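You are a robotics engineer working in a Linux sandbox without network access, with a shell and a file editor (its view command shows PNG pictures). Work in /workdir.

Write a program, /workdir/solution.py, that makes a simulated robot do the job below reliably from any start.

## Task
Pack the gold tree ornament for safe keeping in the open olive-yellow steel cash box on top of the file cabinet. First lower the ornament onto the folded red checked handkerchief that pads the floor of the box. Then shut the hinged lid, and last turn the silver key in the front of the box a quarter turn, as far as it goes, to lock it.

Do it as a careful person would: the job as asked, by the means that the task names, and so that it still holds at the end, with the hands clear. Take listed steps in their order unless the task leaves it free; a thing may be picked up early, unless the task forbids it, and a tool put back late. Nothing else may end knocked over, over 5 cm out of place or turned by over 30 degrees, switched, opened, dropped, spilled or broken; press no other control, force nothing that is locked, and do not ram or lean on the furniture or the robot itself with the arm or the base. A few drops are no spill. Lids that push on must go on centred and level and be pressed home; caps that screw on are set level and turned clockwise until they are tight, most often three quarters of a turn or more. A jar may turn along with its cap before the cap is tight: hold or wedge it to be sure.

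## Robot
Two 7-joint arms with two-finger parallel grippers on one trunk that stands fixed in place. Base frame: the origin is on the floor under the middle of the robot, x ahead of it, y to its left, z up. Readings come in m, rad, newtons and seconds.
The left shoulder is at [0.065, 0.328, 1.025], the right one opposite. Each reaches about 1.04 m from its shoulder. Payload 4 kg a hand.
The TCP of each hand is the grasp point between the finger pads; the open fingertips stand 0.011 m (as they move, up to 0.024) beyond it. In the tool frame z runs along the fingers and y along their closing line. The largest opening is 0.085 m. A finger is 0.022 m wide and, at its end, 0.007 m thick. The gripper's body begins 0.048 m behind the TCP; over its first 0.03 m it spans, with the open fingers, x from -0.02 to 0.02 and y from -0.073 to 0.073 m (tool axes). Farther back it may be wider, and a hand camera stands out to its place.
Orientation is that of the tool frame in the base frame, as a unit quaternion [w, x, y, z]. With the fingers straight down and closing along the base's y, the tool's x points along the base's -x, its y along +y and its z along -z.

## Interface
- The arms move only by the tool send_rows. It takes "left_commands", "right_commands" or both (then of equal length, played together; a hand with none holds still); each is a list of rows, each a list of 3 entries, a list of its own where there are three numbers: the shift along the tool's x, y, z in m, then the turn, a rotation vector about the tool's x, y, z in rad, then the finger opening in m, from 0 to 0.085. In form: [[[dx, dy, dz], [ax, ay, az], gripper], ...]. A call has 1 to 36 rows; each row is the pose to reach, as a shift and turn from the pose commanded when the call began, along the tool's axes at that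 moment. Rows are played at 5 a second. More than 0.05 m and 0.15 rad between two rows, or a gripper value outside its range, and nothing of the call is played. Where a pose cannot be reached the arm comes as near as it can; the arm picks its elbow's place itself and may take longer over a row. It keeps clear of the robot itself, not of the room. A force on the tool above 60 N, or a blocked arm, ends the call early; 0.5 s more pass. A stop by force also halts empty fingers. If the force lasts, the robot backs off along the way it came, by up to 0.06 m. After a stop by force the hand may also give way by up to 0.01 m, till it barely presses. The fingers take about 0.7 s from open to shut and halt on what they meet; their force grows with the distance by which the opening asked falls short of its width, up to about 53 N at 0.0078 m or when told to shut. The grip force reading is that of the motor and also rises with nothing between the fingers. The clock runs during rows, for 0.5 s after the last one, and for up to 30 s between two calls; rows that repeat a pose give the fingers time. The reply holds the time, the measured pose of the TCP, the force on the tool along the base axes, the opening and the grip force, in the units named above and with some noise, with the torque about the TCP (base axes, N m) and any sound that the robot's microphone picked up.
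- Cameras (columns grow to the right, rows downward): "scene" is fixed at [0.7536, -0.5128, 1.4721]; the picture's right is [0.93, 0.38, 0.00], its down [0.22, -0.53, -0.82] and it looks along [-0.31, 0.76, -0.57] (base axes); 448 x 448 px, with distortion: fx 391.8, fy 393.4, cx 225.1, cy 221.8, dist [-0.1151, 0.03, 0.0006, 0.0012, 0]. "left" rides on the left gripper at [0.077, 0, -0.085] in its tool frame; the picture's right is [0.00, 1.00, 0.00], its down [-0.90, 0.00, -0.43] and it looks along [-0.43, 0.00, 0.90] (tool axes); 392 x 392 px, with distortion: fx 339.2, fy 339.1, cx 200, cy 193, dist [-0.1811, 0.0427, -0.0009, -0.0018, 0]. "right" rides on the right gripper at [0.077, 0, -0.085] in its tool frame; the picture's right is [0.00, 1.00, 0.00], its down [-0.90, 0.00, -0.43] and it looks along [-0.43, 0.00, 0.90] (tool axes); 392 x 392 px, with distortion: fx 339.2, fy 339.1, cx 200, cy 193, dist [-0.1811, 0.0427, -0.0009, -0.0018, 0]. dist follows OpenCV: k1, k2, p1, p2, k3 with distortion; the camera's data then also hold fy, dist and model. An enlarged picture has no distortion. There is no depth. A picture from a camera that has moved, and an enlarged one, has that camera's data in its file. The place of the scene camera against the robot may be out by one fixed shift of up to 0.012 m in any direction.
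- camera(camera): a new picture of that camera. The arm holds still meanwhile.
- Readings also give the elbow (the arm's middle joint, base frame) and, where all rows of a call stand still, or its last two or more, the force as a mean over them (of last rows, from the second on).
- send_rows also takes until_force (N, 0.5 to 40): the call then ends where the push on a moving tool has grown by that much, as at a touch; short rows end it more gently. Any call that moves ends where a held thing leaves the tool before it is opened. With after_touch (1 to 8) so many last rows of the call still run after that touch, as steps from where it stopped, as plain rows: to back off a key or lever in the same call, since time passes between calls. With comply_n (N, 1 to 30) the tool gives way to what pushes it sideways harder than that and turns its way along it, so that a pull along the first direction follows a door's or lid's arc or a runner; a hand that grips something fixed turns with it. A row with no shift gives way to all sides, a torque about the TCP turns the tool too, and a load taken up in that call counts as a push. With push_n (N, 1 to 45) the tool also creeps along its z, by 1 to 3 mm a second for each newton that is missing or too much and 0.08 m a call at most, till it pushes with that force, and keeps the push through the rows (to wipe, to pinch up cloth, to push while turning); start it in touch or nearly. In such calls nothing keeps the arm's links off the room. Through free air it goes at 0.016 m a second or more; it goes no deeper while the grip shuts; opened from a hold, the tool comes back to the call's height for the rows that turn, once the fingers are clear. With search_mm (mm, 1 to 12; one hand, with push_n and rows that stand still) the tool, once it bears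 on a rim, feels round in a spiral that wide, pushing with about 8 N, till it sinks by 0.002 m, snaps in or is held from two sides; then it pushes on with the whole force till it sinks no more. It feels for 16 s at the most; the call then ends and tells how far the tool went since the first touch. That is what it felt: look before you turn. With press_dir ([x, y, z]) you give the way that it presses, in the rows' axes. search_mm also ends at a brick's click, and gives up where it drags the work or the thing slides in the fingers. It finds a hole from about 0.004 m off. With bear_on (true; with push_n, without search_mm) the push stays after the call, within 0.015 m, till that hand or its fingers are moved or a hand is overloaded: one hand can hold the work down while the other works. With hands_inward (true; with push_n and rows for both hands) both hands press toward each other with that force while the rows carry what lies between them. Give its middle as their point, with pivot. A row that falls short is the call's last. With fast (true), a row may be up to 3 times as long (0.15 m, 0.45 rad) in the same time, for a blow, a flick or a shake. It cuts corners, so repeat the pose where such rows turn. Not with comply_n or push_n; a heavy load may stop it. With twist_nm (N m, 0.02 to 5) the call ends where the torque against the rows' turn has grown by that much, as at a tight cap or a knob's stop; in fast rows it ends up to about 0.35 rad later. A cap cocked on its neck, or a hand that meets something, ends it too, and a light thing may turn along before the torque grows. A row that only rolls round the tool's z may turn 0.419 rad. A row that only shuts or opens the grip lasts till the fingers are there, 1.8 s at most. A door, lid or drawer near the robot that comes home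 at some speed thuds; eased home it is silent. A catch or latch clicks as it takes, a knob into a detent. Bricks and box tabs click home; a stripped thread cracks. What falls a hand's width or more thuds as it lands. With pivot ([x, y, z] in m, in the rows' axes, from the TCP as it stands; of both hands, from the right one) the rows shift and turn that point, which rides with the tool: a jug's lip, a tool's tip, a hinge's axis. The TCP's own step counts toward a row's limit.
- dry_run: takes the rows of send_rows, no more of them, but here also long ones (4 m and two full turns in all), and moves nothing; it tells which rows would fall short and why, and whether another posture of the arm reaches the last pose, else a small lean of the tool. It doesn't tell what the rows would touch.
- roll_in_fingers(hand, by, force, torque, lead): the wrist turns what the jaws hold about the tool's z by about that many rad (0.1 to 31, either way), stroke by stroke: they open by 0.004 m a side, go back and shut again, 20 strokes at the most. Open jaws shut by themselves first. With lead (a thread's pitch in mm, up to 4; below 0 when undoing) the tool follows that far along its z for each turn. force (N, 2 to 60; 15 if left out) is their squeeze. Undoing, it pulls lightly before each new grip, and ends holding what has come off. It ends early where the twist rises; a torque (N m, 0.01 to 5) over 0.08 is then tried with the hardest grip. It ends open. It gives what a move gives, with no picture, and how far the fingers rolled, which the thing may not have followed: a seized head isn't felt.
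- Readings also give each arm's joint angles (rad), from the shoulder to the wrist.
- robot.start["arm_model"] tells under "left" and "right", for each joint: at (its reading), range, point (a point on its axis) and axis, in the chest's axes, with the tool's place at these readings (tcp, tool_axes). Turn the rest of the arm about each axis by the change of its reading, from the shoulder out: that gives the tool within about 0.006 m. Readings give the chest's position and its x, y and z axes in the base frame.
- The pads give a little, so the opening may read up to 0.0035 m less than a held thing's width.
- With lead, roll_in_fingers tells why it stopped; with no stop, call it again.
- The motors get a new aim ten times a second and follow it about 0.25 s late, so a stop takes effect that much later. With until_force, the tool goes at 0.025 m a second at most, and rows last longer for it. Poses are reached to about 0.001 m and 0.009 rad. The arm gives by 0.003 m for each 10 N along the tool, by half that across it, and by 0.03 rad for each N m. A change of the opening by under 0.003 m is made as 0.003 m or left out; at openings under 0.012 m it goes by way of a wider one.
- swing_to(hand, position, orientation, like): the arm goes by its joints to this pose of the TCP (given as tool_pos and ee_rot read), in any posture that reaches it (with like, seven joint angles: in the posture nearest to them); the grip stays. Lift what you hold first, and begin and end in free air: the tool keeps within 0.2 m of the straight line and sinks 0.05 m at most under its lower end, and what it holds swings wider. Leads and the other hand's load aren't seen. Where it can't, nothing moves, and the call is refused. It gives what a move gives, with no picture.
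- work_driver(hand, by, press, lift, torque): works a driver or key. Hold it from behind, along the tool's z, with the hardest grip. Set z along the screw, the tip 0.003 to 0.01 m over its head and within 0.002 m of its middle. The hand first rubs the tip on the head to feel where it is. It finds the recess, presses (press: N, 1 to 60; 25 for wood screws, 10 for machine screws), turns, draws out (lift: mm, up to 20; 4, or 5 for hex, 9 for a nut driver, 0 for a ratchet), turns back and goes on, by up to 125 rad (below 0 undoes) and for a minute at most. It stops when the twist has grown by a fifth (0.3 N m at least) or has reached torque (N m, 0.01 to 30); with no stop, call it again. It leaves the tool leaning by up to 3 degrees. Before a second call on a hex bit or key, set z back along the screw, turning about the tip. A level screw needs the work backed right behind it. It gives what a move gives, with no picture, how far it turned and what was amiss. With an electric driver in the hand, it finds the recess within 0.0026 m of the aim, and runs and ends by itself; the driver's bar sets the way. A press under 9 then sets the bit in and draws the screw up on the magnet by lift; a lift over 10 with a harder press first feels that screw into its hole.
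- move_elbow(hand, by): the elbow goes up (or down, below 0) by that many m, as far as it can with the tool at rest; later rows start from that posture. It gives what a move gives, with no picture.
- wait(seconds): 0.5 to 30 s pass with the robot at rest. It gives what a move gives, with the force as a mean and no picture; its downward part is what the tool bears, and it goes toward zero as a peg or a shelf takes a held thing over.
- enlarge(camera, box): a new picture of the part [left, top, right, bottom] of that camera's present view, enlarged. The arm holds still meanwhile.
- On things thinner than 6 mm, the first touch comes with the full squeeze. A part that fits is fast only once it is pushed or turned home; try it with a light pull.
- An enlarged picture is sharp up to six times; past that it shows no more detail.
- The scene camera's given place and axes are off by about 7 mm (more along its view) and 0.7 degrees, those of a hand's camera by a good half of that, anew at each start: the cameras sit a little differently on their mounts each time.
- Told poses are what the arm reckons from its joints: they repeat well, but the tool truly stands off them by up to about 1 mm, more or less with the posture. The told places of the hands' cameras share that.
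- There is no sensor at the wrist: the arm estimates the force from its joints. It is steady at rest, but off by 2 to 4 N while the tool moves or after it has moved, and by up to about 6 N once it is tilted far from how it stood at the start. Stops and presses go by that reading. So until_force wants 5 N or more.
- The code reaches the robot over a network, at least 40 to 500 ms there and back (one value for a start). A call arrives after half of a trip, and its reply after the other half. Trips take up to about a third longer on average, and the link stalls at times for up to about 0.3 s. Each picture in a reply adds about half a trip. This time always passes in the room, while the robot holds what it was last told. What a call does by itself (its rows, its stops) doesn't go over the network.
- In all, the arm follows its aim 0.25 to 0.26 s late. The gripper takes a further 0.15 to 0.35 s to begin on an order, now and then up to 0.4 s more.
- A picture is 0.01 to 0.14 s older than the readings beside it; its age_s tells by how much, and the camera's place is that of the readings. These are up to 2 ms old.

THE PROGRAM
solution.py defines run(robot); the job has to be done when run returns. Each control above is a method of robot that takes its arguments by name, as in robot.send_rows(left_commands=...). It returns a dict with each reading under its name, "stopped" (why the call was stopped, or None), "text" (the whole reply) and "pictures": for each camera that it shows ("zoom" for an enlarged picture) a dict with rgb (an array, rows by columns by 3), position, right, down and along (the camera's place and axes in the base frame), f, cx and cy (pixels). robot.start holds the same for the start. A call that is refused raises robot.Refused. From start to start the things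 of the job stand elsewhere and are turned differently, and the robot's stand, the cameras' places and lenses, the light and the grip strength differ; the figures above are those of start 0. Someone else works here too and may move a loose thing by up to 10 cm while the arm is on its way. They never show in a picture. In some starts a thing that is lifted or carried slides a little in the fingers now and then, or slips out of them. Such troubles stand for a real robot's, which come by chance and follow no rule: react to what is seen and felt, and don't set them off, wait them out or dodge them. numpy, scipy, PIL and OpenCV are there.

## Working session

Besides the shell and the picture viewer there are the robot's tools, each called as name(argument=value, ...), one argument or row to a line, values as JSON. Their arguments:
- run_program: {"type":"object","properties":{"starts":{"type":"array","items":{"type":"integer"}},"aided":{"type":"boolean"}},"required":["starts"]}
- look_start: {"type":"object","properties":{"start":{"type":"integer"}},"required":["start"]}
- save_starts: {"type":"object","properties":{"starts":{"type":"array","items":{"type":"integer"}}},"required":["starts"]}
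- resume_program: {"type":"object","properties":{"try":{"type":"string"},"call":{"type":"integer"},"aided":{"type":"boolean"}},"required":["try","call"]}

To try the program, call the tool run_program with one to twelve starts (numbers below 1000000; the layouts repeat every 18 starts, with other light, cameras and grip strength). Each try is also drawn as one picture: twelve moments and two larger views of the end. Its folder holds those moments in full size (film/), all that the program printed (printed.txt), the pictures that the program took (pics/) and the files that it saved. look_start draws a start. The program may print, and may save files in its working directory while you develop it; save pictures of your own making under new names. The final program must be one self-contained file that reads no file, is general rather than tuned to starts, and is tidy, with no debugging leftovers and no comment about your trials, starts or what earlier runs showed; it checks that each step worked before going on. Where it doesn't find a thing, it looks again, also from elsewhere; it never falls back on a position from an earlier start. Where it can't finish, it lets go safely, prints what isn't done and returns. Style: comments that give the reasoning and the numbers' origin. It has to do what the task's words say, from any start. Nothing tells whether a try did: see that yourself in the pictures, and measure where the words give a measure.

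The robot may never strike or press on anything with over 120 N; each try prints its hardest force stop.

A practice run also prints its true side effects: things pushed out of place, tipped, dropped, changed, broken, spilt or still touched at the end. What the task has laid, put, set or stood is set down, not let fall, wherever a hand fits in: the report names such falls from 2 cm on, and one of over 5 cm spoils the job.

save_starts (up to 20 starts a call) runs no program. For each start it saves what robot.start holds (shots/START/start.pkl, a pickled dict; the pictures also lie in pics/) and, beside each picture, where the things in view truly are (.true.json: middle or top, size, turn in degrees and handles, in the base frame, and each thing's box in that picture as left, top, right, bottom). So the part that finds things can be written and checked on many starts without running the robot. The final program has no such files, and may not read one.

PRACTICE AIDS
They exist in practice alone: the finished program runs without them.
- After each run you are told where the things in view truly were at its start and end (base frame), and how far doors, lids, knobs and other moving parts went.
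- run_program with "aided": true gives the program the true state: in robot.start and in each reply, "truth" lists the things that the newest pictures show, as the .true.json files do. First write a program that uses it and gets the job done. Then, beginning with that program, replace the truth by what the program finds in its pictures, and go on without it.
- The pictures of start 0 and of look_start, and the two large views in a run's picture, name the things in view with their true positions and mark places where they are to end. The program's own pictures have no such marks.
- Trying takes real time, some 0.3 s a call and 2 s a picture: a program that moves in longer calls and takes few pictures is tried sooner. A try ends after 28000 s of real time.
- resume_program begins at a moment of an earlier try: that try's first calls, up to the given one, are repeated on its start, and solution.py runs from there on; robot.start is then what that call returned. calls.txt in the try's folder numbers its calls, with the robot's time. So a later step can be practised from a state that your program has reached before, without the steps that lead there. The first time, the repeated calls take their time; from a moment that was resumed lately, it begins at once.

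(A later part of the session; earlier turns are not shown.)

```bash
cd /workdir; cat src/d_job.py | head -420
```

```text
# Openings. The ornament reads 0.059 to 0.061 across its facets. The grip rises by 7 N for
# each mm that the opening falls short, so this squeezes it with 25 to 35 N and the tab with 20.
BALL_OPEN, BALL_WIDTH, BALL_GRIP = 0.072, 0.060, 0.0555
TAB_OPEN, TAB_GRIP = 0.068, 0.047
# Heights over the cabinet top. The ornament is carried low, in case it slips.
CARRY = RIM + BALL_RADIUS + 0.015
OVER_LID = 0.38             # the open lid ends at 0.27
# Directions that the hand may point in, counted from straight out of its shoulder.
AZIMUTHS = np.arange(-105, 106, 15) * DEG
FELT = 8                    # a touch; the force reading alone wanders by up to 4 N


@dataclass(frozen=True)
class Grasp:
    """How the hand holds the ornament: the tool's `tilt` off straight down, its `spin` about
    its own axis, and the ornament's middle in tool axes. Tilt and spin together slant the
    jaws' line, so that one finger can stay above a rim close by."""
    tilt: float
    spin: float
    held: np.ndarray

    def pose(self, ball, azimuth):
        axes = leaning(azimuth, self.tilt) @ turn(self.spin * Z)
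        return ball - axes @ self.held, axes

    @property
    def cost(self):
        """Upright grasps with the ornament deep and central on the pads hold best."""
        return 0.1 * self.tilt + 0.05 * abs(self.spin) + 25 * np.linalg.norm(self.held)


def grasps_at(places):
    return [Grasp(tilt * DEG, spin * DEG, np.array([x, 0, z]) / 1000)
            for tilt, spin, (x, z) in product(range(0, 61, 10), range(-90, 91, 15), places)]


# The pads span 11 mm each way in x and end at z = 19 mm. A full grasp has the ornament's
# widest part well on them. A nip has it at or up to 8 mm past their edge: that is within the
# rubber's friction, and enough to move it out of a corner where no finger fits beside it.
FULL_GRASPS = grasps_at([(0, 2), (0, 7), (0, 12), (-5, 12), (5, 12)])
NIPS = grasps_at([(0, 18), (0, 23), (0, 27)]
                 + [(side * x, z) for side in (-1, 1) for x, z in ((10, 18), (13, 22), (16, 25))])


def tab_pose(box, tilt):
    """The pads on the two ends of the lid's tab, 3 mm clear of the lid itself. The jaws'
    line is parallel to the hinge, so the tab can pivot between them as the lid turns."""
    axes, along = leaning(box.yaw, tilt), box.lid_axes[:, 0]
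    reach = 0.003 + 0.008 * abs(axes[:, 2] @ along) + FINGER_WIDTH / 2 * abs(axes[:, 0] @ along)
    point = box.on_lid([-LID_LENGTH - reach, 0, TAB_HEIGHT])
    return drawn_back((point, axes), fingertip(TAB_WIDTH) - 0.008)


def lid_arc(box, tilts, lids):
    """Tab poses at these lid angles. The tool's tilt goes from the first of `tilts`, with
    the lid wide open, to the second, with it shut."""
    return [tab_pose(replace(box, lid=lid), np.interp(lid, (0, LID_OPEN), tilts[::-1]))
            for lid in lids]


def key_pose(box, tilt, roll):
    """The pads round the key's bow, with the whole hand rolled about the key's axis in the
    way that locks. Unrolled, the jaws close level."""
    axes = turn(-roll * box.axes[:, 0]) @ leaning(box.yaw, tilt)
    return drawn_back((box.at([-0.108, 0, KEY_HEIGHT]), axes), fingertip(0) - 0.008)


class Job:
    def __init__(self, robot):
        self.robot = robot
        readings = dict(robot.start)
        self.arms = {hand: Arm(robot, hand, readings) for hand in ("left", "right")}
        self.mounts = {camera: np.zeros(6) for camera in ("scene", "left", "right")}
        self.arm = None             # the arm in use
        self.surveyed = None        # the arm whose camera has surveyed the box
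        self.shunned = None         # the arm that last fell short in this step
        self.box = self.tray = None
        self.cloth = None           # the middle of the handkerchief's top, in box axes
        self.ball = None            # where the ornament was last seen
        self.sightings = []         # of the ornament, since it last moved
        self.grasp = None           # how it is held, while it is
        self.picked_at = None       # the pose at which it was gripped
        self.latched = False

    def log(self, *a):
        pass

    # Moving

    def room(self, spheres, poses):
        """For each pose, the gap between these spheres on the tool and the nearest thing."""
        positions, axes = map(np.array, zip(*poses))
        centres = (positions[:, None] + spheres[:, :3] @ axes.transpose(0, 2, 1)).reshape(-1, 3)
        distance = np.min([t.distance(centres) for t in (self.box, self.tray) if t], axis=0)
        return (distance.reshape(len(poses), -1) - spheres[:, 3]).min(axis=1)

    def route(self, goal):
        """The lowest clear way to a pose: straight, round a side of the lid, or over it."""
        box, here = self.box, self.arm.pose
        spheres, enough = gripper_spheres(self.arm.opening), 0.025
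        if self.grasp:
            spheres, enough = np.vstack([spheres, [*self.grasp.held, BALL_RADIUS]]), 0.014
        enough = min(enough, *self.room(spheres, [here, goal])) - 0.002
        routes = [[goal]]
        for height in (CARRY, 0.16, 0.25, OVER_LID):
            up, down = raised(here, box.z + height), raised(goal, box.z + height)
            side = np.sign(box.local(here[0] + goal[0] - box.origin)[1])
            detours = [[(box.at([x, side * (HALF_WIDTH + y), height]), here[1])]
                       for x, y in ((0.04, 0.04), (0.0, 0.07))]
            routes += [[up, *detour, down, goal] for detour in [[], *detours]]
        return next((route for route in routes
                     if self.room(spheres, filled([here, *route], 0.01, 0.1)).min() >= enough), None)

    def rise(self, arm):
        """Lift a hand to over the open lid, or as near to that as it gets."""
        with suppress(OutOfReach):
            arm.move([raised(arm.pose, self.box.z + OVER_LID)])

    def swing_over(self, pose):
        self.rise(self.arm)
        self.arm.swing(raised(pose, self.box.z + OVER_LID))

    def enter(self, ways):
        """Go to the beginning of the first of these ways that the robot says it can follow
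        to the end, if need be from a fresh posture. Returns that way's index."""
        for fresh in (False, True) if ways else ():
            if fresh:
                self.log("fresh posture")
                self.swing_over(ways[0][0])
            for index, way in enumerate(ways):
                route = self.route(way[0])
                if route and self.arm.can_follow(route + way[1:]):
                    # The arm follows late; each corner comes twice so that it isn't cut.
                    self.arm.move([pose for pose in route for _ in range(2)],
                                  speed=0.1 if self.grasp else 0.2)
                    return index
        raise OutOfReach(f"the {self.arm.hand} arm has no clear way there")

    def use(self, rating):
        """Take the best rated arm, unless it has just fallen short; park the other one."""
        idle, self.arm = sorted(self.arms.values(), key=lambda a: (a is not self.shunned, rating(a)))
        if self.surveyed is not self.arm:
            self.surveyed = None
            self.rise(idle)
            side = np.sign(idle.shoulder[1])
            idle.swing((idle.shoulder + [0.22, 0.14 * side, 0.17], leaning(0.5 * side, 0.1)))
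            self.survey()
            self.surveyed = self.arm

    def facing(self, point):
        return heading(point - self.arm.shoulder)

    # Looking

    def view_of(self, camera, picture):
        arm = self.arms.get(camera)
        return View(camera, picture, self.mounts[camera], arm and (*arm.pose, arm.width))

    def look(self, camera=None):
        camera = camera or self.arm.hand
        return self.view_of(camera, self.robot.camera(camera=camera)["pictures"][camera])

    def viewpoints(self, target, distance, azimuth, tilt):
        """Up to three easy poses that aim the hand's camera at the target, nearly along
        this azimuth and this many degrees off straight down."""
        poses, changes = [], product(range(-90, 91, 15), range(-20, 21, 10))
        for aside, lower in sorted(changes, key=lambda c: np.hypot(c[0], 2 * c[1])):
            axes = leaning(azimuth + aside * DEG, (tilt + lower) * DEG + CAMERA_PITCH)
            sight = (axes @ turn(-CAMERA_PITCH * Y))[:, 2]
            pose = target - distance * sight - axes @ CAMERA_AT, axes
            if self.room(gripper_spheres(WIDEST), [pose]) > 0.035 and self.arm.margin([pose]) > 0.3:
                poses.append(pose)
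            if len(poses) == 3:
                break
        if not poses:
            raise OutOfReach(f"the {self.arm.hand} hand can't get a view")
        return poses

    def look_at(self, *aim):
        self.arm.opening = WIDEST       # keeps the fingers at the picture's edges
        self.enter([[pose] for pose in self.viewpoints(*aim)])
        return self.look()

    def find_box(self):
        """Find the box in the first pictures, or else with the hands looking round."""
        views = [self.view_of(*item) for item in self.robot.start["pictures"].items()]
        for azimuth in (None, 0, 50, -50):
            if azimuth is not None:
                for arm in self.arms.values():
                    with suppress(OutOfReach):
                        arm.swing((arm.shoulder + [0.35, 0, 0.25], leaning(azimuth * DEG, 1.0)))
                views = [self.look(camera) for camera in self.mounts]
            if box := search_box(views):
                box, shares = fit_box(views, box, [0.03, 0.03, 0.03, 0.2, 0.2], (10, 5, 3), True)
                if sorted(shares)[-2] > 0.35:       # two cameras agree on it
                    self.box = box
                    self.log("start", shares, stray_paint(views, box))
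                    for view in views:
                        self.glimpse_ornament(view)
                    return
            for mount in self.mounts.values():
                mount[:] = 0
        raise Trouble("the box isn't in sight")

    def survey(self):
        """Look at the box from three sides, and fit it together with the cameras' mounts.
        That brings the error from up to 10 mm down to about 2 mm."""
        middle = self.box.at([0.03, 0, 0.09])
        aims = [(middle, distance, self.box.yaw + azimuth * DEG, tilt)
                for distance, azimuth, tilt in ((0.44, -60, 25), (0.40, -10, 35), (0.40, 30, 10))]
        self.swing_over(self.viewpoints(*aims[0])[0])
        views = [self.look_at(*aim) for aim in aims] + [self.look("scene")]
        spread = [0.02, 0.02, 0.02, 0.1, 0.1]
        for anew in (False, True):
            box = search_box(views, self.box) if anew else self.box
            if box:
                box, _ = fit_box(views, box, spread, (14, 7, 3), free_mounts=True)
                box, shares = fit_box(views, box, spread, (6, 3, 3), free_mounts=True, pads=True)
                self.log("shares", shares, stray_paint(views, box))
                if np.median(shares) > 0.45 and stray_paint(views, box) < 0.03:
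                    self.box = box
                    self.log("survey", self.mounts[self.arm.hand])
                    return self.follow_cloth(views)
        raise Trouble("the box isn't where it was, or it moved while being looked at")

    def follow_box(self, views):
        """Bring the box's pose up to date, searching anew if it has moved far."""
        for anew in (False, True):
            box = search_box(views, self.box) if anew else self.box
            if box:
                box, shares = fit_box(views, box, [0.004, 0.004, 0.0005, 0.02, 0.05], (8, 4, 3))
                self.log("shares", shares, stray_paint(views, box))
                if stray_paint(views, box) < 0.03 and max(shares) > 0.3:
                    self.box = box
                    self.log("refit")
                    return self.follow_cloth(views)
        self.surveyed = None
        raise Trouble("the box isn't where it was")

    def follow_cloth(self, views):
        found = [c for view in views if (c := find_cloth(view, self.box)) is not None]
        if found:
            self.cloth = np.mean(found, axis=0)

    def sight_ornament(self, view):
        """The camera's position and the ornament's middle as seen from there, or None."""
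        middle = find_ornament(view, self.box)
        self.log("ball", middle)
        return None if middle is None else (view.pose()[0], middle)

    def glimpse_ornament(self, view):
        """Note the ornament's rough place, if it shows. From afar its height tells the range
        better than its size does."""
        middle = find_ornament(view, self.box)
        if middle is not None:
            self.ball = view.on_level(view.project(middle), self.box.z + TRAY_FLOOR + BALL_RADIUS)[0]
        return middle is not None

    # Packing the ornament

    def in_box(self, point):
        return np.all(np.abs(self.box.local(point)[:2]) < (HALF_DEPTH, HALF_WIDTH))

    def locate_ornament(self):
        """Seek the ornament where it was last seen, in the box and round the box; then look
        at it and at its tray from two sides at least."""
        self.glimpse_ornament(self.look("scene"))
        places = [] if self.ball is None else [self.ball]
        places += [self.box.at([x, y, BALL_RADIUS]) for x, y in (
            (0, 0), (0.1, -0.25), (0.1, 0.25), (0.3, 0), (-0.2, 0))]
        self.use(lambda arm: -np.linalg.norm(places[0] - arm.shoulder))
        for place in places:
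            with suppress(OutOfReach):
                views = [self.look_at(place, 0.33, self.facing(place), 15)]
                if self.glimpse_ornament(views[0]):
                    break
        else:
            raise Trouble("the ornament isn't in sight")
        for aside in (60, -50):
            views.append(self.look_at(self.ball, 0.30, self.facing(self.ball) + aside * DEG, 25))
            self.sightings = [s for view in views if (s := self.sight_ornament(view))]
            tray = None if self.in_box(self.ball) else find_tray(views, self.box, self.ball)
            if len(self.sightings) > 1 and (tray or self.in_box(self.ball)):
                break
        self.follow_box([*views, self.look("scene")])
        self.tray = tray or self.tray
        self.ball = self.sightings[-1][1]
        if any(np.linalg.norm(seen - self.ball) > 0.02 for _, seen in self.sightings):
            raise Trouble("the ornament has moved")
        self.ball = fused(self.sightings)
        self.log("tray", tray)
        self.log("ball", self.ball)

    def rest(self):
        """Where the ornament's middle is to come."""
        if self.cloth is None:
            self.surveyed = None
            raise Trouble("the handkerchief isn't in sight")
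        return self.box.at(self.cloth + BALL_RADIUS * Z)

    def ease(self, ball, grasps):
        """How well each grasp works from each azimuth on an ornament at `ball`. It is 1 with
        10 mm of room and with 0.35 rad left to every joint, and less with less of either."""
        azimuths = self.facing(ball) + AZIMUTHS
        swept = np.vstack([gripper_spheres(BALL_WIDTH)] + [
            gripper_spheres(BALL_OPEN) - [0, 0, back, 0] for back in (0, 0.02, 0.05)])
        room = [self.room(swept, [grasp.pose(ball, a) for a in azimuths]) for grasp in grasps]
        by_tilt = {grasp.tilt: replace(grasps[0], tilt=grasp.tilt, spin=0) for grasp in grasps}
        margin = {tilt: [self.arm.margin([grasp.pose(ball, a)]) for a in azimuths]
                  for tilt, grasp in by_tilt.items()}
        margin = [margin[grasp.tilt] for grasp in grasps]
        return np.minimum(np.divide(room, 0.010), np.divide(margin, 0.35)).clip(max=1), azimuths

    def plan(self, grasps, goal):
        """The best grasps, one for each azimuth, that work both where the ornament lies and
        at the goal. The hand only turns about the vertical in between, so the ornament stays
        upright. Returns rows of ease, grasp, and the azimuths at the two places."""
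        (pick, there), (place, here) = self.ease(self.ball, grasps), self.ease(goal, grasps)
        pick, place = pick[:, :, None], place[:, None, :]
        ease = np.minimum(pick, place)
        score = (ease + 0.1 * (pick + place) - 0.05 * np.abs(there[:, None] - here)
                 - 0.03 * np.abs(AZIMUTHS)[:, None] - np.array([[[g.cost]] for g in grasps]))
        score[ease < 0.15] = -np.inf
        plans = []
        for a in np.argsort(-score.max(axis=(0, 2)))[:5]:
            g, b = np.unravel_index(score[:, a].argmax(), score[:, a].shape)
            if np.isfinite(score[g, a, b]):
                plans.append((ease[g, a, b], grasps[g], there[a], here[b]))
        self.log("plans", len(plans), *[(p[0], np.round([p[1].tilt / DEG, p[1].spin / DEG, *p[1].held[::2] * 1e3, p[2] / DEG, p[3] / DEG]).astype(int).tolist()) for p in plans[:2]])
        return plans

    def pick_up(self, plans, goal, level):
        """Grip the ornament by one of the plans and lift its middle to `level`."""
        arm, ways = self.arm, []
        for _, grasp, there, here in plans:
            low, down = grasp.pose(self.ball, there), grasp.pose(goal, here)
            ways.append([drawn_back(low, 0.12), low, shifted(low, (level - self.ball[2]) * Z),
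                         shifted(down, (level - goal[2]) * Z), down])
        arm.opening = BALL_OPEN
        _, grasp, azimuth, _ = plans[self.enter(ways)]
        # Close in along the fingers, and make sure each time that the ornament is still there.
        for back in (0.05, 0.0, None):
            sighting = self.sight_ornament(self.look())
            if not sighting or np.linalg.norm(sighting[1] - self.ball) > 0.012:
                raise Trouble("the ornament has moved")
            self.sightings.append(sighting)
            self.ball = fused(self.sightings)
            if back is not None and arm.move([drawn_back(grasp.pose(self.ball, azimuth), back)],
                                             speed=0.05, until_force=FELT):
                raise Trouble("the hand met something on its way to the ornament")
        self.log("ball", self.ball)
        arm.grip(BALL_GRIP)
        self.grasp, self.picked_at = grasp, arm.pose
        self.check_hold()
        arm.move([shifted(arm.aim, max(level - self.ball[2], 0.01) * Z)], speed=0.06, touching=True)
        self.check_hold()

    def holds_ornament(self):
        """With nothing between them the jaws would have gone on to BALL_GRIP, and read 0 N."""
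        return abs(self.arm.width - BALL_WIDTH) < 0.006 and self.arm.reading("gripper_force") > 6

    def check_hold(self):
        if not self.holds_ornament():
            raise Trouble("the ornament isn't in the fingers")

    def carry(self, goal, level):
        """Bring the ornament over the goal, at `level`."""
        grasp, axes = self.grasp, self.arm.pose[1]
        (ease,), azimuths = self.ease(goal, [grasp])
        downs = [grasp.pose(goal, a) for a in azimuths]
        turns = np.array([np.linalg.norm(turn_of(down[1] @ axes.T)) for down in downs])
        self.enter([[shifted(downs[k], (level - goal[2]) * Z), downs[k]]
                    for k in np.argsort(0.05 * turns - ease)[:5] if ease[k] > 0.1])
        self.check_hold()

    def set_down(self, goal, view):
        """Lower the ornament, the last part slowly, until it is felt to stand; then let go.
        The view from the hand tells how far it has slid along the pads."""
        arm, (position, axes), sighting = self.arm, self.arm.pose, self.sight_ornament(view)
        held = (sighting[1] - position) @ axes * [1, 0, 1] if sighting else self.grasp.held
        self.log("held", held, self.grasp.held)
        down = goal - axes @ held, axes
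        arm.move([raised(down, position[2])], speed=0.05)
        if not arm.move([shifted(down, 0.01 * Z)], speed=0.05, until_force=FELT):
            arm.move([shifted(down, -0.012 * Z)], speed=0.012, until_force=6)
        self.log("lowered", arm.pose[0] - down[0])
        if arm.pose[0][2] - down[0][2] > 0.012:
            arm.move([raised(down, position[2])], speed=0.05)
            raise Trouble("the hand met something while lowering the ornament")
        self.release(BALL_OPEN)
        self.ball = goal

    def release(self, opening):
        """Open the fingers and draw them back the way they point."""
        self.arm.grip(opening)
        self.grasp = None
        with suppress(OutOfReach):
            self.arm.move([drawn_back(self.arm.pose, 0.06)], speed=0.06)

    def free_ornament(self):
        """Find the ornament and plan its way. If it lies too near a wall for a full grasp,
        first move it to the middle of the tray or the box, barely lifted."""
        self.locate_ornament()
        plans, middle = self.plan(FULL_GRASPS, self.rest()), self.rest()
        if self.tray and not self.in_box(self.ball):
            middle = self.tray.origin + (TRAY_FLOOR + BALL_RADIUS) * Z
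        if (not plans or plans[0][0] < 0.7) and np.linalg.norm(middle - self.ball) > 0.02:
            level = middle[2] + 0.012
            self.pick_up(self.plan(NIPS, middle) or plans, middle, level)
            self.carry(middle, level)
            self.set_down(middle, self.look())
            self.locate_ornament()
            plans = self.plan(FULL_GRASPS, self.rest())
        return plans

    def pack(self):
        """An ornament that has slipped is picked up again, wherever it lies, and lowered."""
        plans = self.free_ornament()
        level, goal = self.box.z + CARRY, None
        self.pick_up(plans, self.rest(), level)
```

```bash
cd /workdir; cat src/d_job.py | tail -n +421; cat dev/build.sh dev/hook.py dev/ex.sh
```

```text
        for _ in range(4):      # until a look finds the box still where the ornament was brought
            view = self.look()
            self.follow_box([view, self.look("scene")])
            if goal is not None and np.linalg.norm(self.rest() - goal) < 0.01:
                break
            goal = self.rest()
            self.carry(goal, level)
        else:
            raise Trouble("the box keeps moving")
        self.set_down(self.rest(), view)
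        view = self.look_at(self.box.at([0, 0, RIM]), 0.36, self.facing(self.ball), 10)
        self.follow_box([view])
        sighting = self.sight_ornament(view)
        if not sighting or np.linalg.norm(sighting[1] - self.rest()) > 0.025:
            raise Trouble("the ornament doesn't lie on the middle of the handkerchief")

    # Shutting the lid

    def face_box(self, height):
        """Take the arm that faces the box's front more squarely, and look at the box from there."""
        self.use(lambda arm: unit(self.box.origin - arm.shoulder) @ self.box.axes[:, 0])
        view = self.look_at(self.box.at([0.0, 0, height]), 0.36, self.box.yaw, 20)
        self.follow_box([view, self.look("scene")])

    def lower_lid(self):
        """Pinch the tab and guide the lid all the way: let go early, it would fall."""
        arm, box = self.arm, self.box
        options = [np.array(tilts) * DEG for tilts in ((45, 45), (45, 30), (30, 20), (55, 45))]
        arcs = [lid_arc(box, tilts, np.linspace(box.lid, 0, 7)) for tilts in options]
        order = np.argsort([-min(arm.margin(arc), 0.4) for arc in arcs], kind="stable")
        self.log("lid plans", [arm.margin(arc) for arc in arcs])
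        arm.opening = TAB_OPEN
        best = order[self.enter([[drawn_back(arcs[k][0], 0.05), *arcs[k]] for k in order])]
        if arm.move(arcs[best][:1], speed=0.04, until_force=FELT):
            raise Trouble("the hand met something on its way to the lid's tab")
        arm.grip(TAB_GRIP)
        if abs(arm.width - TAB_WIDTH) > 0.002:
            raise Trouble("the lid's tab isn't in the fingers")
        clicks = arm.clicks
        arm.move(lid_arc(box, options[best], np.linspace(box.lid, 8 * DEG, 25)), speed=0.08, touching=True)
        arm.move(lid_arc(box, options[best], np.linspace(8 * DEG, -2 * DEG, 4)), speed=0.02, touching=True, until_force=12)
        self.log("home", arm.pose[0] - arcs[best][-1][0])
        self.latched = arm.clicks > clicks
        self.box = replace(box, lid=0.0)
        self.release(TAB_OPEN)

    def shut(self):
        self.face_box(0.12)
        if self.box.lid > 8 * DEG:
            self.lower_lid()
        self.face_box(RIM)
        if self.box.lid > 3 * DEG or not self.latched:
            raise Trouble("the lid isn't shut")

    # Locking

    def grip_key(self, start, end, opening):
        """Grip the bow with the hand rolled by `start`, leaning so that it can roll on to
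        `end`. Returns the lean."""
        arm, box = self.arm, self.box
        tilts = np.arange(25, 56, 5) * DEG
        arcs = [[key_pose(box, t, roll) for roll in np.linspace(start, end, 4)] for t in tilts]
        ease = [min(arm.margin(arc) / 0.4, 1,
                    self.room(gripper_spheres(opening, pads=False), arc).min() / 0.015) for arc in arcs]
        self.log("key plans", ease)
        order = [k for k in np.argsort(0.1 * np.abs(tilts - 45 * DEG) - ease) if ease[k] > 0.2]
        arm.opening = opening
        best = order[self.enter([[drawn_back(arcs[k][0], 0.05), *arcs[k]] for k in order])]
        if arm.move(arcs[best][:1], speed=0.04, until_force=FELT):
            raise Trouble("the hand met something on its way to the key")
        arm.grip(0.0)
        return tilts[best]

    def roll_key(self, tilt, start, end):
        self.arm.move([key_pose(self.box, tilt, roll) for roll in np.linspace(start, end, 16)],
                      spin=0.3, touching=True)

    def lock(self):
        self.face_box(RIM)
        arm = self.arm
        clicks = arm.clicks
        tilt = self.grip_key(0, 45 * DEG, 0.04)
        self.roll_key(tilt, 0, 45 * DEG)
        self.release(0.04)
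        tilt = self.grip_key(-45 * DEG, 2 * DEG, 0.025)
        self.roll_key(tilt, -45 * DEG, 2 * DEG)
        self.release(0.025)
        self.log("clicks", arm.clicks - clicks)
        self.face_box(RIM)

    # Retries

    def recover(self):
        """After a hitch: put the ornament back if it is held, let go, and back off."""
        arm = self.arm
        if self.grasp and self.holds_ornament():
            with suppress(Trouble):
                self.enter([[shifted(self.picked_at, 0.012 * Z)]])
            with suppress(Trouble):
                arm.move([shifted(arm.pose, (self.box.z - arm.pose[0][2]) * Z)],
                         speed=0.02, until_force=6)
        if arm:
            with suppress(Trouble):
                self.release(min(max(arm.opening, arm.width + 0.012), WIDEST))

    def persist(self, step, tries):
        """Do a step, starting over from a fresh look after each hitch. Returns whether it worked."""
        self.shunned = None
        for _ in range(tries):
            try:
                step()
                return True
            except Trouble as trouble:
                print(f"{step.__name__}: {trouble}")
                self.log("TROUBLE", trouble)
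                if isinstance(trouble, OutOfReach):
                    self.shunned = self.arm
                self.recover()
        return False


def run(robot):
    job = Job(robot)
    steps = [(job.find_box, 1), (job.pack, 8), (job.shut, 4), (job.lock, 4)]
    for step, tries in steps:
        if not job.persist(step, tries):
            print("not done:", step.__name__)
            break
#!/bin/bash
cd /workdir; cat src/a_geometry.py src/b_vision.py src/c_arm.py src/d_job.py > solution.py
if [ "$1" = final ]; then python3 - <<'PY'
import re
s=open('solution.py').read()
s=s.replace("    def log(self, *a):\n        pass\n\n","")
s=''.join(l for l in s.splitlines(True) if not re.match(r'\s*(self|job)\.log\(',l))
open('solution.py','w').write(s)
PY
else cat dev/hook.py >> solution.py; fi
python3 -c "import ast;ast.parse(open('solution.py').read())"


# ---- dev hook ----
import pickle as _pk, sys as _sys
_out=open('log.txt','w')
def _fmt(a):
    if isinstance(a,np.ndarray) and a.ndim==1: return '['+' '.join('%.4g'%x if abs(x)>=1 else '%.4f'%x for x in a)+']'
    if isinstance(a,(list,tuple)): return '('+' '.join(_fmt(x) for x in a)+')'
    if isinstance(a,Tray): return 'tray %s %.0f'%(_fmt(a.origin[:2]),a.yaw/DEG)
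    if isinstance(a,(float,np.floating)): return '%.3f'%a
    return str(a)
def _w(*a): _out.write(' '.join(_fmt(x) for x in a)+'\n'); _out.flush()
_T={}; _N=[0]
def _truth(r):
    for t in r.get('truth',[]) or []: _T[t['name']]=t
_S=[None]
def _state():
    o=[]
    if 'tree ornament' in _T: t=_T['tree ornament']; o+=['ball',t['centre'],'tilt',t['tilt']]
    if 'cash box lid' in _T: t=_T['cash box lid']; o+=['hinge',t['pivot'],t['axis'][:2],'lid',t['now']]
    if 'cash box key' in _T: o+=['key',_T['cash box key']['now']]
    return ' '.join(str(x).replace(' ','') for x in o)
class _Rb:
    def __init__(s,r): s.r=r; s.start=r.start; s.Refused=r.Refused; _truth(r.start)
    def __getattr__(s,n):
        def f(**k):
            try: r=getattr(s.r,n)(**k)
            except s.r.Refused as e: _w('   REFUSED',n,e); raise
            _truth(r)
            extra=[l for l in r['text'].split('\n') if not l.startswith(('left_','right_','clock','chest','taken')) and 'allow a turn' not in l]
            if n=='dry_run':
                if 'short' in r['text']: _w('   dry',r['text'][:150])
            elif 'clock' in r:
                h=k.get('hand') or ('left' if 'left_commands' in k else 'right')
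                _w('   %s %s t%.0f'%(n[:5],h[0],r['clock']),'F',r[h+'_contact_force'].__repr__(),'T',r[h+'_ft_torque'].__repr__(),'w %.4f %.0f'%(r[h+'_grip_width'],r[h+'_gripper_force']),'q',str(np.round(r[h+'_joint angles'],1).tolist()).replace(' ',''),'ez %.2f'%r[h+'_elbow'][2],*[e[:110] for e in extra])
                st=_state()
                if st!=_S[0]: _S[0]=st; _w('      TRUE',st)
            s.last=r
            return r
        return f
_view_of=Job.view_of
def _vo(self,camera,picture):
    v=_view_of(self,camera,picture); v.tag='%02d_%s'%(_N[0],camera); _N[0]+=1
    _pk.dump(dict(picture,camera=camera,tool=v.tool,mount=v.mount.copy(),box=self.box and self.box.numbers,truth=dict(_T),step=_sys._getframe(2).f_code.co_name),open(v.tag+'.pkl','wb'))
    _w('   pic',v.tag)
    return v
Job.view_of=_vo
def _log(self,*a):
    e=[]
    if a[0] in('start','survey','survey+pads','refit') and 'folded handkerchief' in _T:
        p=np.array(_T['cash box lid']['pivot']); e=['ERR hinge',np.round((self.box.at(HINGE)-p)*1e3,1).tolist(),'yaw %.2f'%(self.box.yaw/DEG-45),'lid %.2f'%(self.box.lid/DEG-_T['cash box lid']['now'])]
    if a[0]=='ball' and a[1] is not None and 'tree ornament' in _T: e=['ERR',np.round((a[1]-_T['tree ornament']['centre'])*1e3,1).tolist()]
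    _w(*a,*[str(x) for x in e])
Job.log=_log
_run=run
def run(robot):
    _run(_Rb(robot))
#!/bin/bash
# build solution.py = sources + hook + an experiment that replaces run
cd /workdir; cat src/a_geometry.py src/b_vision.py src/c_arm.py src/d_job.py $1 dev/hook.py > solution.py
python3 -c "import ast;ast.parse(open('solution.py').read())"
```

```bash
cd /workdir; cat src/b_vision.py
```

```text
class View:
    """One picture, its camera, and the colour measures that tell the things apart.

    `mount` is the camera's error against its told pose (shift and turn in its own axes).
    It is shared by all views of that camera and improves as the box is fitted.
    """

    def __init__(self, camera, picture, mount, tool=None):
        self.camera, self.mount, self.tool = camera, mount, tool
        self.told_position = np.array(picture["position"], float)
        self.told_axes = Rotation.from_matrix(
            np.column_stack([picture[k] for k in ("right", "down", "along")])).as_matrix()
        self.focal = np.array([picture["f"], picture.get("fy", picture["f"])])
        self.centre = np.array([picture["cx"], picture["cy"]])
        self.dist = np.array(picture.get("dist", np.zeros(5)), float)
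        rgb = cv2.GaussianBlur(picture["rgb"].astype(np.float32), (0, 0), 0.7) + 4
        red, self.bright, self.blue = np.moveaxis(rgb, 2, 0)
        # Colour ratios don't change with the brightness of the light. As (redness,
        # yellowness): box (0.12, 0.5), cabinet (0.1, 0.17), cloth (0.55, 0.16),
        # wood (0.5, 0.7), gold (0.28, 1.0); a colour cast shifts both by up to 0.06.
        self.redness = np.log(red / self.bright)
        self.yellowness = np.log(self.bright / self.blue)
        # This mix is 0.35 on the box's paint and under 0.15 on the cabinet and on wood.
        self.olive = (1.6 * self.bright - 0.6 * red - self.blue) / (self.bright + 4)

    def pose(self, mount=None):
        mount = self.mount if mount is None else mount
        return self.told_position + self.told_axes @ mount[:3], self.told_axes @ turn(mount[3:])

    def in_camera(self, points, mount=None):
        position, axes = self.pose(mount)
        return (np.atleast_2d(points) - position) @ axes

    def pixels(self, flat):
        """Pixels of pinhole coordinates (OpenCV's lens model)."""
        x, y = flat[..., 0], flat[..., 1]
        k1, k2, p1, p2, k3 = self.dist
        r2 = x * x + y * y
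        k = 1 + r2 * (k1 + r2 * (k2 + r2 * k3))
        bent = np.stack([x * k + 2 * p1 * x * y + p2 * (r2 + 2 * x * x),
                         y * k + 2 * p2 * x * y + p1 * (r2 + 2 * y * y)], axis=-1)
        return bent * self.focal + self.centre

    def flat(self, points, mount=None):
        """Pinhole coordinates of points in the base frame."""
        p = self.in_camera(points, mount)
        return p[:, :2] / np.maximum(p[:, 2:], 0.01)

    def project(self, points, mount=None):
        return self.pixels(self.flat(points, mount))

    def rays(self, pixels):
        """Unit directions, in the base frame, of these pixels."""
        bent = (np.atleast_2d(pixels) - self.centre) / self.focal
        flat = cv2.undistortPointsIter(bent[:, None], np.eye(3), self.dist, None, None,
                                       (cv2.TERM_CRITERIA_COUNT, 20, 0))[:, 0]
        rays = np.column_stack([flat, np.ones(len(flat))]) @ self.pose()[1].T
        return rays / np.linalg.norm(rays, axis=1, keepdims=True)

    def on_level(self, pixels, height):
        """Where the rays of these pixels meet a level plane."""
        position, rays = self.pose()[0], self.rays(pixels)
        return position + rays * (height - position[2]) / rays[:, 2:]

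    def paint(self):
        """Mask of the box's olive paint."""
        return ((self.olive > 0.23) & (self.redness < 0.27) & (self.redness > -0.05)
                & (self.yellowness < 0.8) & (self.bright > 35))


def sample(image, pixels):
    """The image's values at these pixels; NaN outside it."""
    return map_coordinates(image, [pixels[..., 1], pixels[..., 0]], order=1, cval=np.nan)


def steepest_fall(image, starts, normals, reach):
    """Search `reach` pixels both ways along each normal for the image's steepest fall.
    Returns the pixels of the edges and which of them are true peaks of the slope."""
    steps = np.arange(-reach - 3, reach + 3.1, 0.5)
    profile = sample(image, starts[:, None] + steps[:, None] * normals[:, None])
    fall = np.nan_to_num(-gaussian_filter1d(profile, 2, axis=1, order=1), nan=-1e3)
    rows, best = np.arange(len(starts)), fall[:, 6:-6].argmax(axis=1) + 6
    before, peak, after = (fall[rows, best + k] for k in (-1, 0, 1))
    found = (peak >= np.maximum(before, after)) & (np.minimum(before, after) > -1e3)
    between = np.clip(0.5 * (before - after) / (before - 2 * peak + after - 1e-9), -1, 1)
    return starts + (steps[best] + 0.5 * between)[:, None] * normals, found


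def blobs(mask, smallest):
    """The mask's connected patches, largest first."""
    mask = cv2.morphologyEx(mask.astype(np.uint8), cv2.MORPH_OPEN, np.ones((3, 3), np.uint8))
    _, labels, stats, _ = cv2.connectedComponentsWithStats(mask)
    areas = stats[1:, cv2.CC_STAT_AREA]
    return [labels == k + 1 for k in np.argsort(-areas)[:6] if areas[k] >= smallest]


def pixels_of(mask):
    return np.argwhere(mask)[:, ::-1].astype(float)


def outline_weights(view, box):
    """Points every 4 pixels along the model's outline, as weights on its corners, and the
    same for a step along the outline."""
    parts = [(view.flat(p) * view.focal[0]).astype(np.float32) for p in box.parts()]
    hulls = [cv2.convexHull(p, returnPoints=False)[:, 0] for p in parts]
    first = np.cumsum([0] + [len(p) for p in parts])
    one = np.eye(first[-1])
    points, steps = [], []
    for k, (part, hull) in enumerate(zip(parts, hulls)):
        others = [parts[j][hulls[j]] for j in range(len(parts)) if j != k]
        for a, b in zip(hull, np.roll(hull, -1)):
            count = min(int(np.linalg.norm(part[a] - part[b]) / 4 + 0.7), 150)
            for t in (np.arange(count) + 0.5) / max(count, 1):
                weights = (1 - t) * one[first[k] + a] + t * one[first[k] + b]
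                points.append(weights)
                steps.append((one[first[k] + b] - one[first[k] + a], others))
    points = np.reshape(points, (-1, len(one)))
    flat = view.flat(points @ np.vstack(box.parts()))
    shown = [i for i, p in enumerate(flat) if p @ p < 0.9 and all(
        cv2.pointPolygonTest(other, tuple(p * view.focal[0]), True) < -3 for other in steps[i][1])]
    return points[shown], np.reshape([steps[i][0] for i in shown], (-1, len(one)))


def outline_edges(view, box, reach):
    """Match the model's outline to the edge of the paint. Returns the weights, edge pixels
    and normals of the matches, and how many outline points were open to view."""
    weights, steps = outline_weights(view, box)
    model = np.vstack(box.parts())
    starts = view.project(weights @ model)
    along = view.project((weights + 0.01 * steps) @ model) - starts
    normals = along[:, ::-1] * [1, -1] / np.linalg.norm(along, axis=1, keepdims=True)
    edges, found = steepest_fall(view.olive, starts, normals, reach)
    inside, outside = (sample(view.olive, edges + k * normals) for k in (-3, 3))
    found &= (inside > 0.22) & (inside - outside > 0.12)
    # Where the picture is dark, the black gripper may hide the outline.
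    open_to_view = np.sum(sample(view.bright, starts - 3 * normals) > 70)
    return weights[found], edges[found], normals[found], open_to_view


def pad_edges(view, reach):
    """Match the end and the far side of each finger pad, which stand dark against the
    background. Their places on the tool are known, so they tie the camera to the TCP.
    Returns points in the base frame, edge pixels and normals."""
    position, axes, opening = view.tool
    t = np.linspace(0.15, 0.85, 8)[:, None]
    points, steps, inward = [], [], []
    for side in (-1, 1):
        corner = np.array([-FINGER_WIDTH / 2, side * opening / 2, fingertip(opening)])
        for edge, other in ((FINGER_WIDTH * X, -Z), (-0.03 * Z, X)):
            points += list(corner + t * edge)
            steps += [0.01 * edge] * len(t)
            inward += [0.001 * other] * len(t)
    points = np.array(points) @ axes.T + position
    starts = view.project(points)
    along, inward = (view.project(points + np.array(d) @ axes.T) - starts for d in (steps, inward))
    normals = along[:, ::-1] * [1, -1] / np.linalg.norm(along, axis=1, keepdims=True)
    normals *= -np.sign(np.sum(normals * inward, axis=1, keepdims=True))
    edges, found = steepest_fall(-view.bright, starts, normals, reach)
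    inside, outside = (sample(view.bright, edges + k * normals) for k in (-3, 3))
    found &= (inside < 90) & (outside > 1.5 * inside)
    return points[found], edges[found], normals[found]


def fit_box(views, box, spread, reaches, free_mounts=False, pads=False):
    """Fit the box to its outline in the views. `spread` is how far each of its numbers may
    be off. With `free_mounts` the cameras' mounts are fitted too, with `pads` also to the
    fingers. Returns the box and each view's share of outline within 1.5 pixels of an edge."""
    mounts = {v.camera: v.mount for v in views} if free_mounts else {}
    slot = {name: slice(5 + 6 * i, 11 + 6 * i) for i, name in enumerate(mounts)}
    expected = np.concatenate([box.numbers, np.zeros(6 * len(mounts))])
    # By the data sheet the scene camera is off by about 10 mm and 0.7 degrees, and a
    # hand's camera by 4 mm and 0.4 degrees.
    spreads = np.concatenate([spread] + [
        np.repeat([0.010, 0.7 * DEG] if name == "scene" else [0.004, 0.4 * DEG], 3)
        for name in mounts])
    state = np.concatenate([box.numbers, *mounts.values()])

    def miss(state, view, points, edges, normals):
        mount = state[slot[view.camera]] if mounts else None
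        return np.sum((view.project(points, mount) - edges) * normals, axis=1)

    def misses(state):
        model = np.vstack(Box(*state[:5]).parts())
        return ([miss(state, v, m[0] @ model, m[1], m[2]) for v, m in zip(views, outlines)]
                + [miss(state, v, *m) for v, m in fingers])

    for reach in reaches:
        outlines = [outline_edges(v, Box(*state[:5]), reach) for v in views]
        fingers = [(v, pad_edges(v, 2 * reach)) for v in views if pads and v.tool]
        for _ in range(4):
            # Gauss-Newton steps that play down stray edges. Neighbouring edge points err
            # together, so each one counts as if it were good to 2 pixels only.
            now = np.concatenate(misses(state))
            slopes = np.column_stack([(np.concatenate(misses(state + 1e-3 * d)) - now) / 1e-3
                                      for d in np.diag(spreads)])
            weighted = slopes.T / (1 + (now / (reach / 4)) ** 2) / 2.0 ** 2
            state = state - spreads * np.linalg.solve(
                weighted @ slopes + np.eye(len(state)),
                weighted @ now + (state - expected) / spreads)
        for name, mount in mounts.items():
            mount[:] = state[slot[name]]
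    shares = [np.sum(np.abs(miss) < 1.5) / max(outline[3], 60)
              for miss, outline in zip(misses(state), outlines)]
    return Box(*state[:5]), shares


def silhouette(view, box, size, scale):
    """The box, drawn into a square pinhole picture with this focal length."""
    shape = np.zeros((size, size), np.uint8)
    for part in box.parts():
        flat = np.clip(view.flat(part), -20, 20) * scale + size / 2
        cv2.fillConvexPoly(shape, cv2.convexHull(np.int32(flat * 16)), 1, shift=4)
    return shape > 0


def pinhole_pixels(view, size, scale):
    """The view's pixel for each pixel of such a pinhole picture."""
    return view.pixels((np.stack(np.meshgrid(range(size), range(size)), axis=-1) - size / 2) / scale)


def stray_paint(views, box):
    """The share of the box's paint that shows outside the model's silhouette. An arm in
    front of the box only hides paint, so this rises only if the model is wrong."""
    size, scale = 224, 140.0
    stray, total = 1, 1
    for view in views:
        shape = cv2.dilate(np.uint8(silhouette(view, box, size, scale)), np.ones((3, 3))) > 0
        pixels = pinhole_pixels(view, size, scale)
        for patch in blobs(view.paint(), 400):
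            patch = sample(patch.astype(float), pixels) > 0.5
            if np.any(patch & shape):
                stray, total = stray + np.sum(patch & ~shape), total + np.sum(patch)
    return stray / total


def search_box(views, known=None):
    """Rough pose of the box, from how well its silhouette covers the paint in all views,
    or None. A `known` box gives the height, so that one view is enough."""
    size, scale = 112, 70.0     # small pinhole pictures that hold each camera's whole field
    seen, centres = [], []
    for view in views:
        patches = blobs(view.paint(), 400)
        if patches:
            pixels = pinhole_pixels(view, size, scale)
            paint = sample(np.any(patches, axis=0).astype(float), pixels) > 0.5
            seen.append((view, paint, (sample(view.bright, pixels) > 70) & ~paint))
            centres.append((view, pixels_of(patches[0]).mean(axis=0)))
    if len(seen) < (1 if known else 2):
        return None

    def overlap(numbers):
        both, either = 0, 1
        for view, paint, other in seen:
            shape = silhouette(view, Box(*numbers), size, scale)
            both += np.count_nonzero(paint & shape)
            either += np.count_nonzero(paint | (other & shape))
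        return both / either * (0 <= numbers[4] <= LID_OPEN + 10 * DEG)

    def climb(numbers, strides):
        moves = np.diag([1, 1, 0 if known else 1, 6, 4])    # metres and radians alike
        moves = [sign * m for m in moves if m.any() for sign in (1, -1)]
        best = overlap(numbers)
        for stride in strides:
            for _ in range(25):
                before = best
                for move in moves:
                    score = overlap(numbers + stride * move)
                    if score > best:
                        best, numbers = score, numbers + stride * move
                if best == before:
                    break
        return best, numbers

    if known:
        middle = np.mean([view.on_level(c, known.z + RIM)[0] for view, c in centres], axis=0)
        turns = product(known.yaw + np.array([-30, 0, 30]) * DEG, (0, LID_OPEN / 2, LID_OPEN))
    else:   # the point nearest to the rays through the middle of the paint
        across = [np.eye(3) - np.outer(*view.rays(c)[[0, 0]]) for view, c in centres]
        middle = np.linalg.lstsq(sum(across), sum(
            a @ view.pose()[0] for a, (view, _) in zip(across, centres)), rcond=None)[0]
        turns = product(np.arange(-180, 180, 30) * DEG, [LID_OPEN])
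    tries = [climb(np.array([*(middle - RIM * Z), *angles]), (0.04, 0.02)) for angles in turns]
    tries = [climb(numbers, (0.01, 0.005, 0.0025))
             for _, numbers in sorted(tries, key=lambda t: -t[0])[:3]]
    return Box(*max(tries, key=lambda t: t[0])[1])


def find_ornament(view, box):
    """The ornament's middle, from the cone of rays that graze it, or None."""
    gold = (view.yellowness > 0.75) & (view.yellowness - view.redness > 0.55) & (view.redness > 0.1)
    gold = cv2.morphologyEx(gold.astype(np.uint8), cv2.MORPH_CLOSE, np.ones((5, 5), np.uint8))
    position = view.pose()[0]
    angles = np.arange(0, 360, 4) * DEG
    outward = np.column_stack([np.cos(angles), np.sin(angles)])
    for patch in blobs(gold, 80):
        centre, radius = cv2.minEnclosingCircle(pixels_of(patch).astype(np.float32))
        starts = centre + radius * outward
        for reach in (3 + int(radius / 8), 3):
            # Gold reflects hardly any blue, whatever it mirrors, so blue shows its edge best.
            edges, found = steepest_fall(-view.blue, starts, outward, reach)
            inside, outside = (sample(view.yellowness, edges + k * outward) for k in (-3, 3))
            found &= (inside > 0.65) & (inside - outside > 0.15)
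            if found.sum() < 25:
                break
            # Rays that graze a ball all have the same product with its direction.
            rays, weights = view.rays(edges[found]), np.ones(found.sum())
            for _ in range(8):
                axis = np.linalg.lstsq(rays * weights[:, None], weights, rcond=None)[0]
                cone = np.arccos(min(1 / np.linalg.norm(axis), 0.99999))
                off = (np.arccos(np.minimum(rays @ unit(axis), 1)) - cone) * view.focal[0]
                weights = 1 / np.sqrt(1 + (off / (0.5 + radius / 80)) ** 2)
            axis = unit(axis)
            around = view.rays(starts)
            around -= np.outer(around @ axis, axis)
            around /= np.linalg.norm(around, axis=1, keepdims=True)
            starts = view.project(position + np.cos(cone) * axis + np.sin(cone) * around)
        else:
            middle = position + axis * BALL_RADIUS / np.sin(cone)
            is_round = np.sum(np.abs(off) < 1 + radius / 30) >= 30
            slack = 0.1 * np.linalg.norm(middle - position)   # range by size is the weak part
            if is_round and -slack < middle[2] - box.z - BALL_RADIUS < 0.13 + slack:
                return middle
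    return None


def fused(sightings):
    """One position from several (camera position, position seen). A sighting is good to
    0.3 % of its range across the line of sight, and to 1.5 % along it."""
    weights = []
    for camera, seen in sightings:
        along = np.outer(unit(seen - camera), unit(seen - camera))
        weights.append(((np.eye(3) - along) / 0.003 ** 2 + along / 0.015 ** 2)
                       / np.sum((seen - camera) ** 2))
    return np.linalg.solve(sum(weights), sum(w @ s[1] for w, s in zip(weights, sightings)))


def find_tray(views, box, ball):
    """The clear tray round or near the ornament, or None. Its lip shows only as a faint
    line, so the views are laid on the lip's level, where that line alone agrees between
    them, and are matched to its shape. Slopes are squared as complex numbers: this keeps
    a line's direction and drops whether it is light or dark."""
    cell, half, span = 0.0015, 80, 100      # the template's half side and the search, in cells

    def square(cells):
        steps = np.arange(-cells, cells + 1) * cell
        return np.stack(np.meshgrid(steps, steps), axis=-1)

    def lines(image):
        rows, columns = np.gradient(image)
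        return np.nan_to_num((columns + 1j * rows) ** 2)

    def channels(image):
        return np.dstack([image.real, image.imag]).astype(np.float32)

    plan = ball[:2] + square(half + span)
    level = np.dstack([plan, np.full(plan.shape[:2], box.z + TRAY_RIM)]).reshape(-1, 3)
    seen = 0
    for view in views:
        pixels = view.project(level).reshape(plan.shape)
        slopes = lines(sample(np.log(view.bright), pixels))
        # Faint and strong lines count alike, down to the grain of 0.6 % a cell.
        slopes /= cv2.GaussianBlur(np.abs(slopes), (0, 0), 3) + 0.006 ** 2
        seen += slopes * (sample(view.yellowness, pixels) < 0.35) / len(views)
    best, tray = 0.6, None      # a tray scores 0.75 or more, other things up to 0.45
    for yaw in np.arange(0, 180, 3) * DEG:
        axes = turn(yaw * Z)[:2, :2]
        out = beyond_lip(square(half) @ axes) / cell
        # Straight edges abound on the cabinet; round corners are the tray's own.
        in_corner = np.all(np.abs(square(half) @ axes) > TRAY_HALF - TRAY_CORNER, axis=-1)
        template = lines(out) * np.exp(-out ** 2) * (1 + in_corner)
        match = cv2.matchTemplate(channels(seen), channels(template / np.abs(template).sum()),
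                                  cv2.TM_CCORR)
        # The wall can't run through the ornament.
        match *= np.abs(beyond_lip(square(span) @ axes) + TRAY_LIP / 2) > BALL_RADIUS - 0.003
        _, score, _, (column, row) = cv2.minMaxLoc(match)
        if score > best:
            best, tray = score, Tray(np.array([*plan[row + half, column + half], box.z]), yaw)
    return tray


def find_cloth(view, box):
    """The middle of the handkerchief's top in box axes, or None unless all of it shows."""
    red = (view.redness > 0.33) & (view.redness - view.yellowness > 0.12)
    for patch in blobs(red, 200):
        points = box.local(view.on_level(pixels_of(patch), box.z + CLOTH_TOP))
        middle, sides, _ = cv2.minAreaRect(points[:, :2].astype(np.float32))
        if abs(middle[0]) < HALF_DEPTH and abs(middle[1]) < HALF_WIDTH and min(sides) > 0.085:
            return np.array([*middle, CLOTH_TOP])
    return None
```

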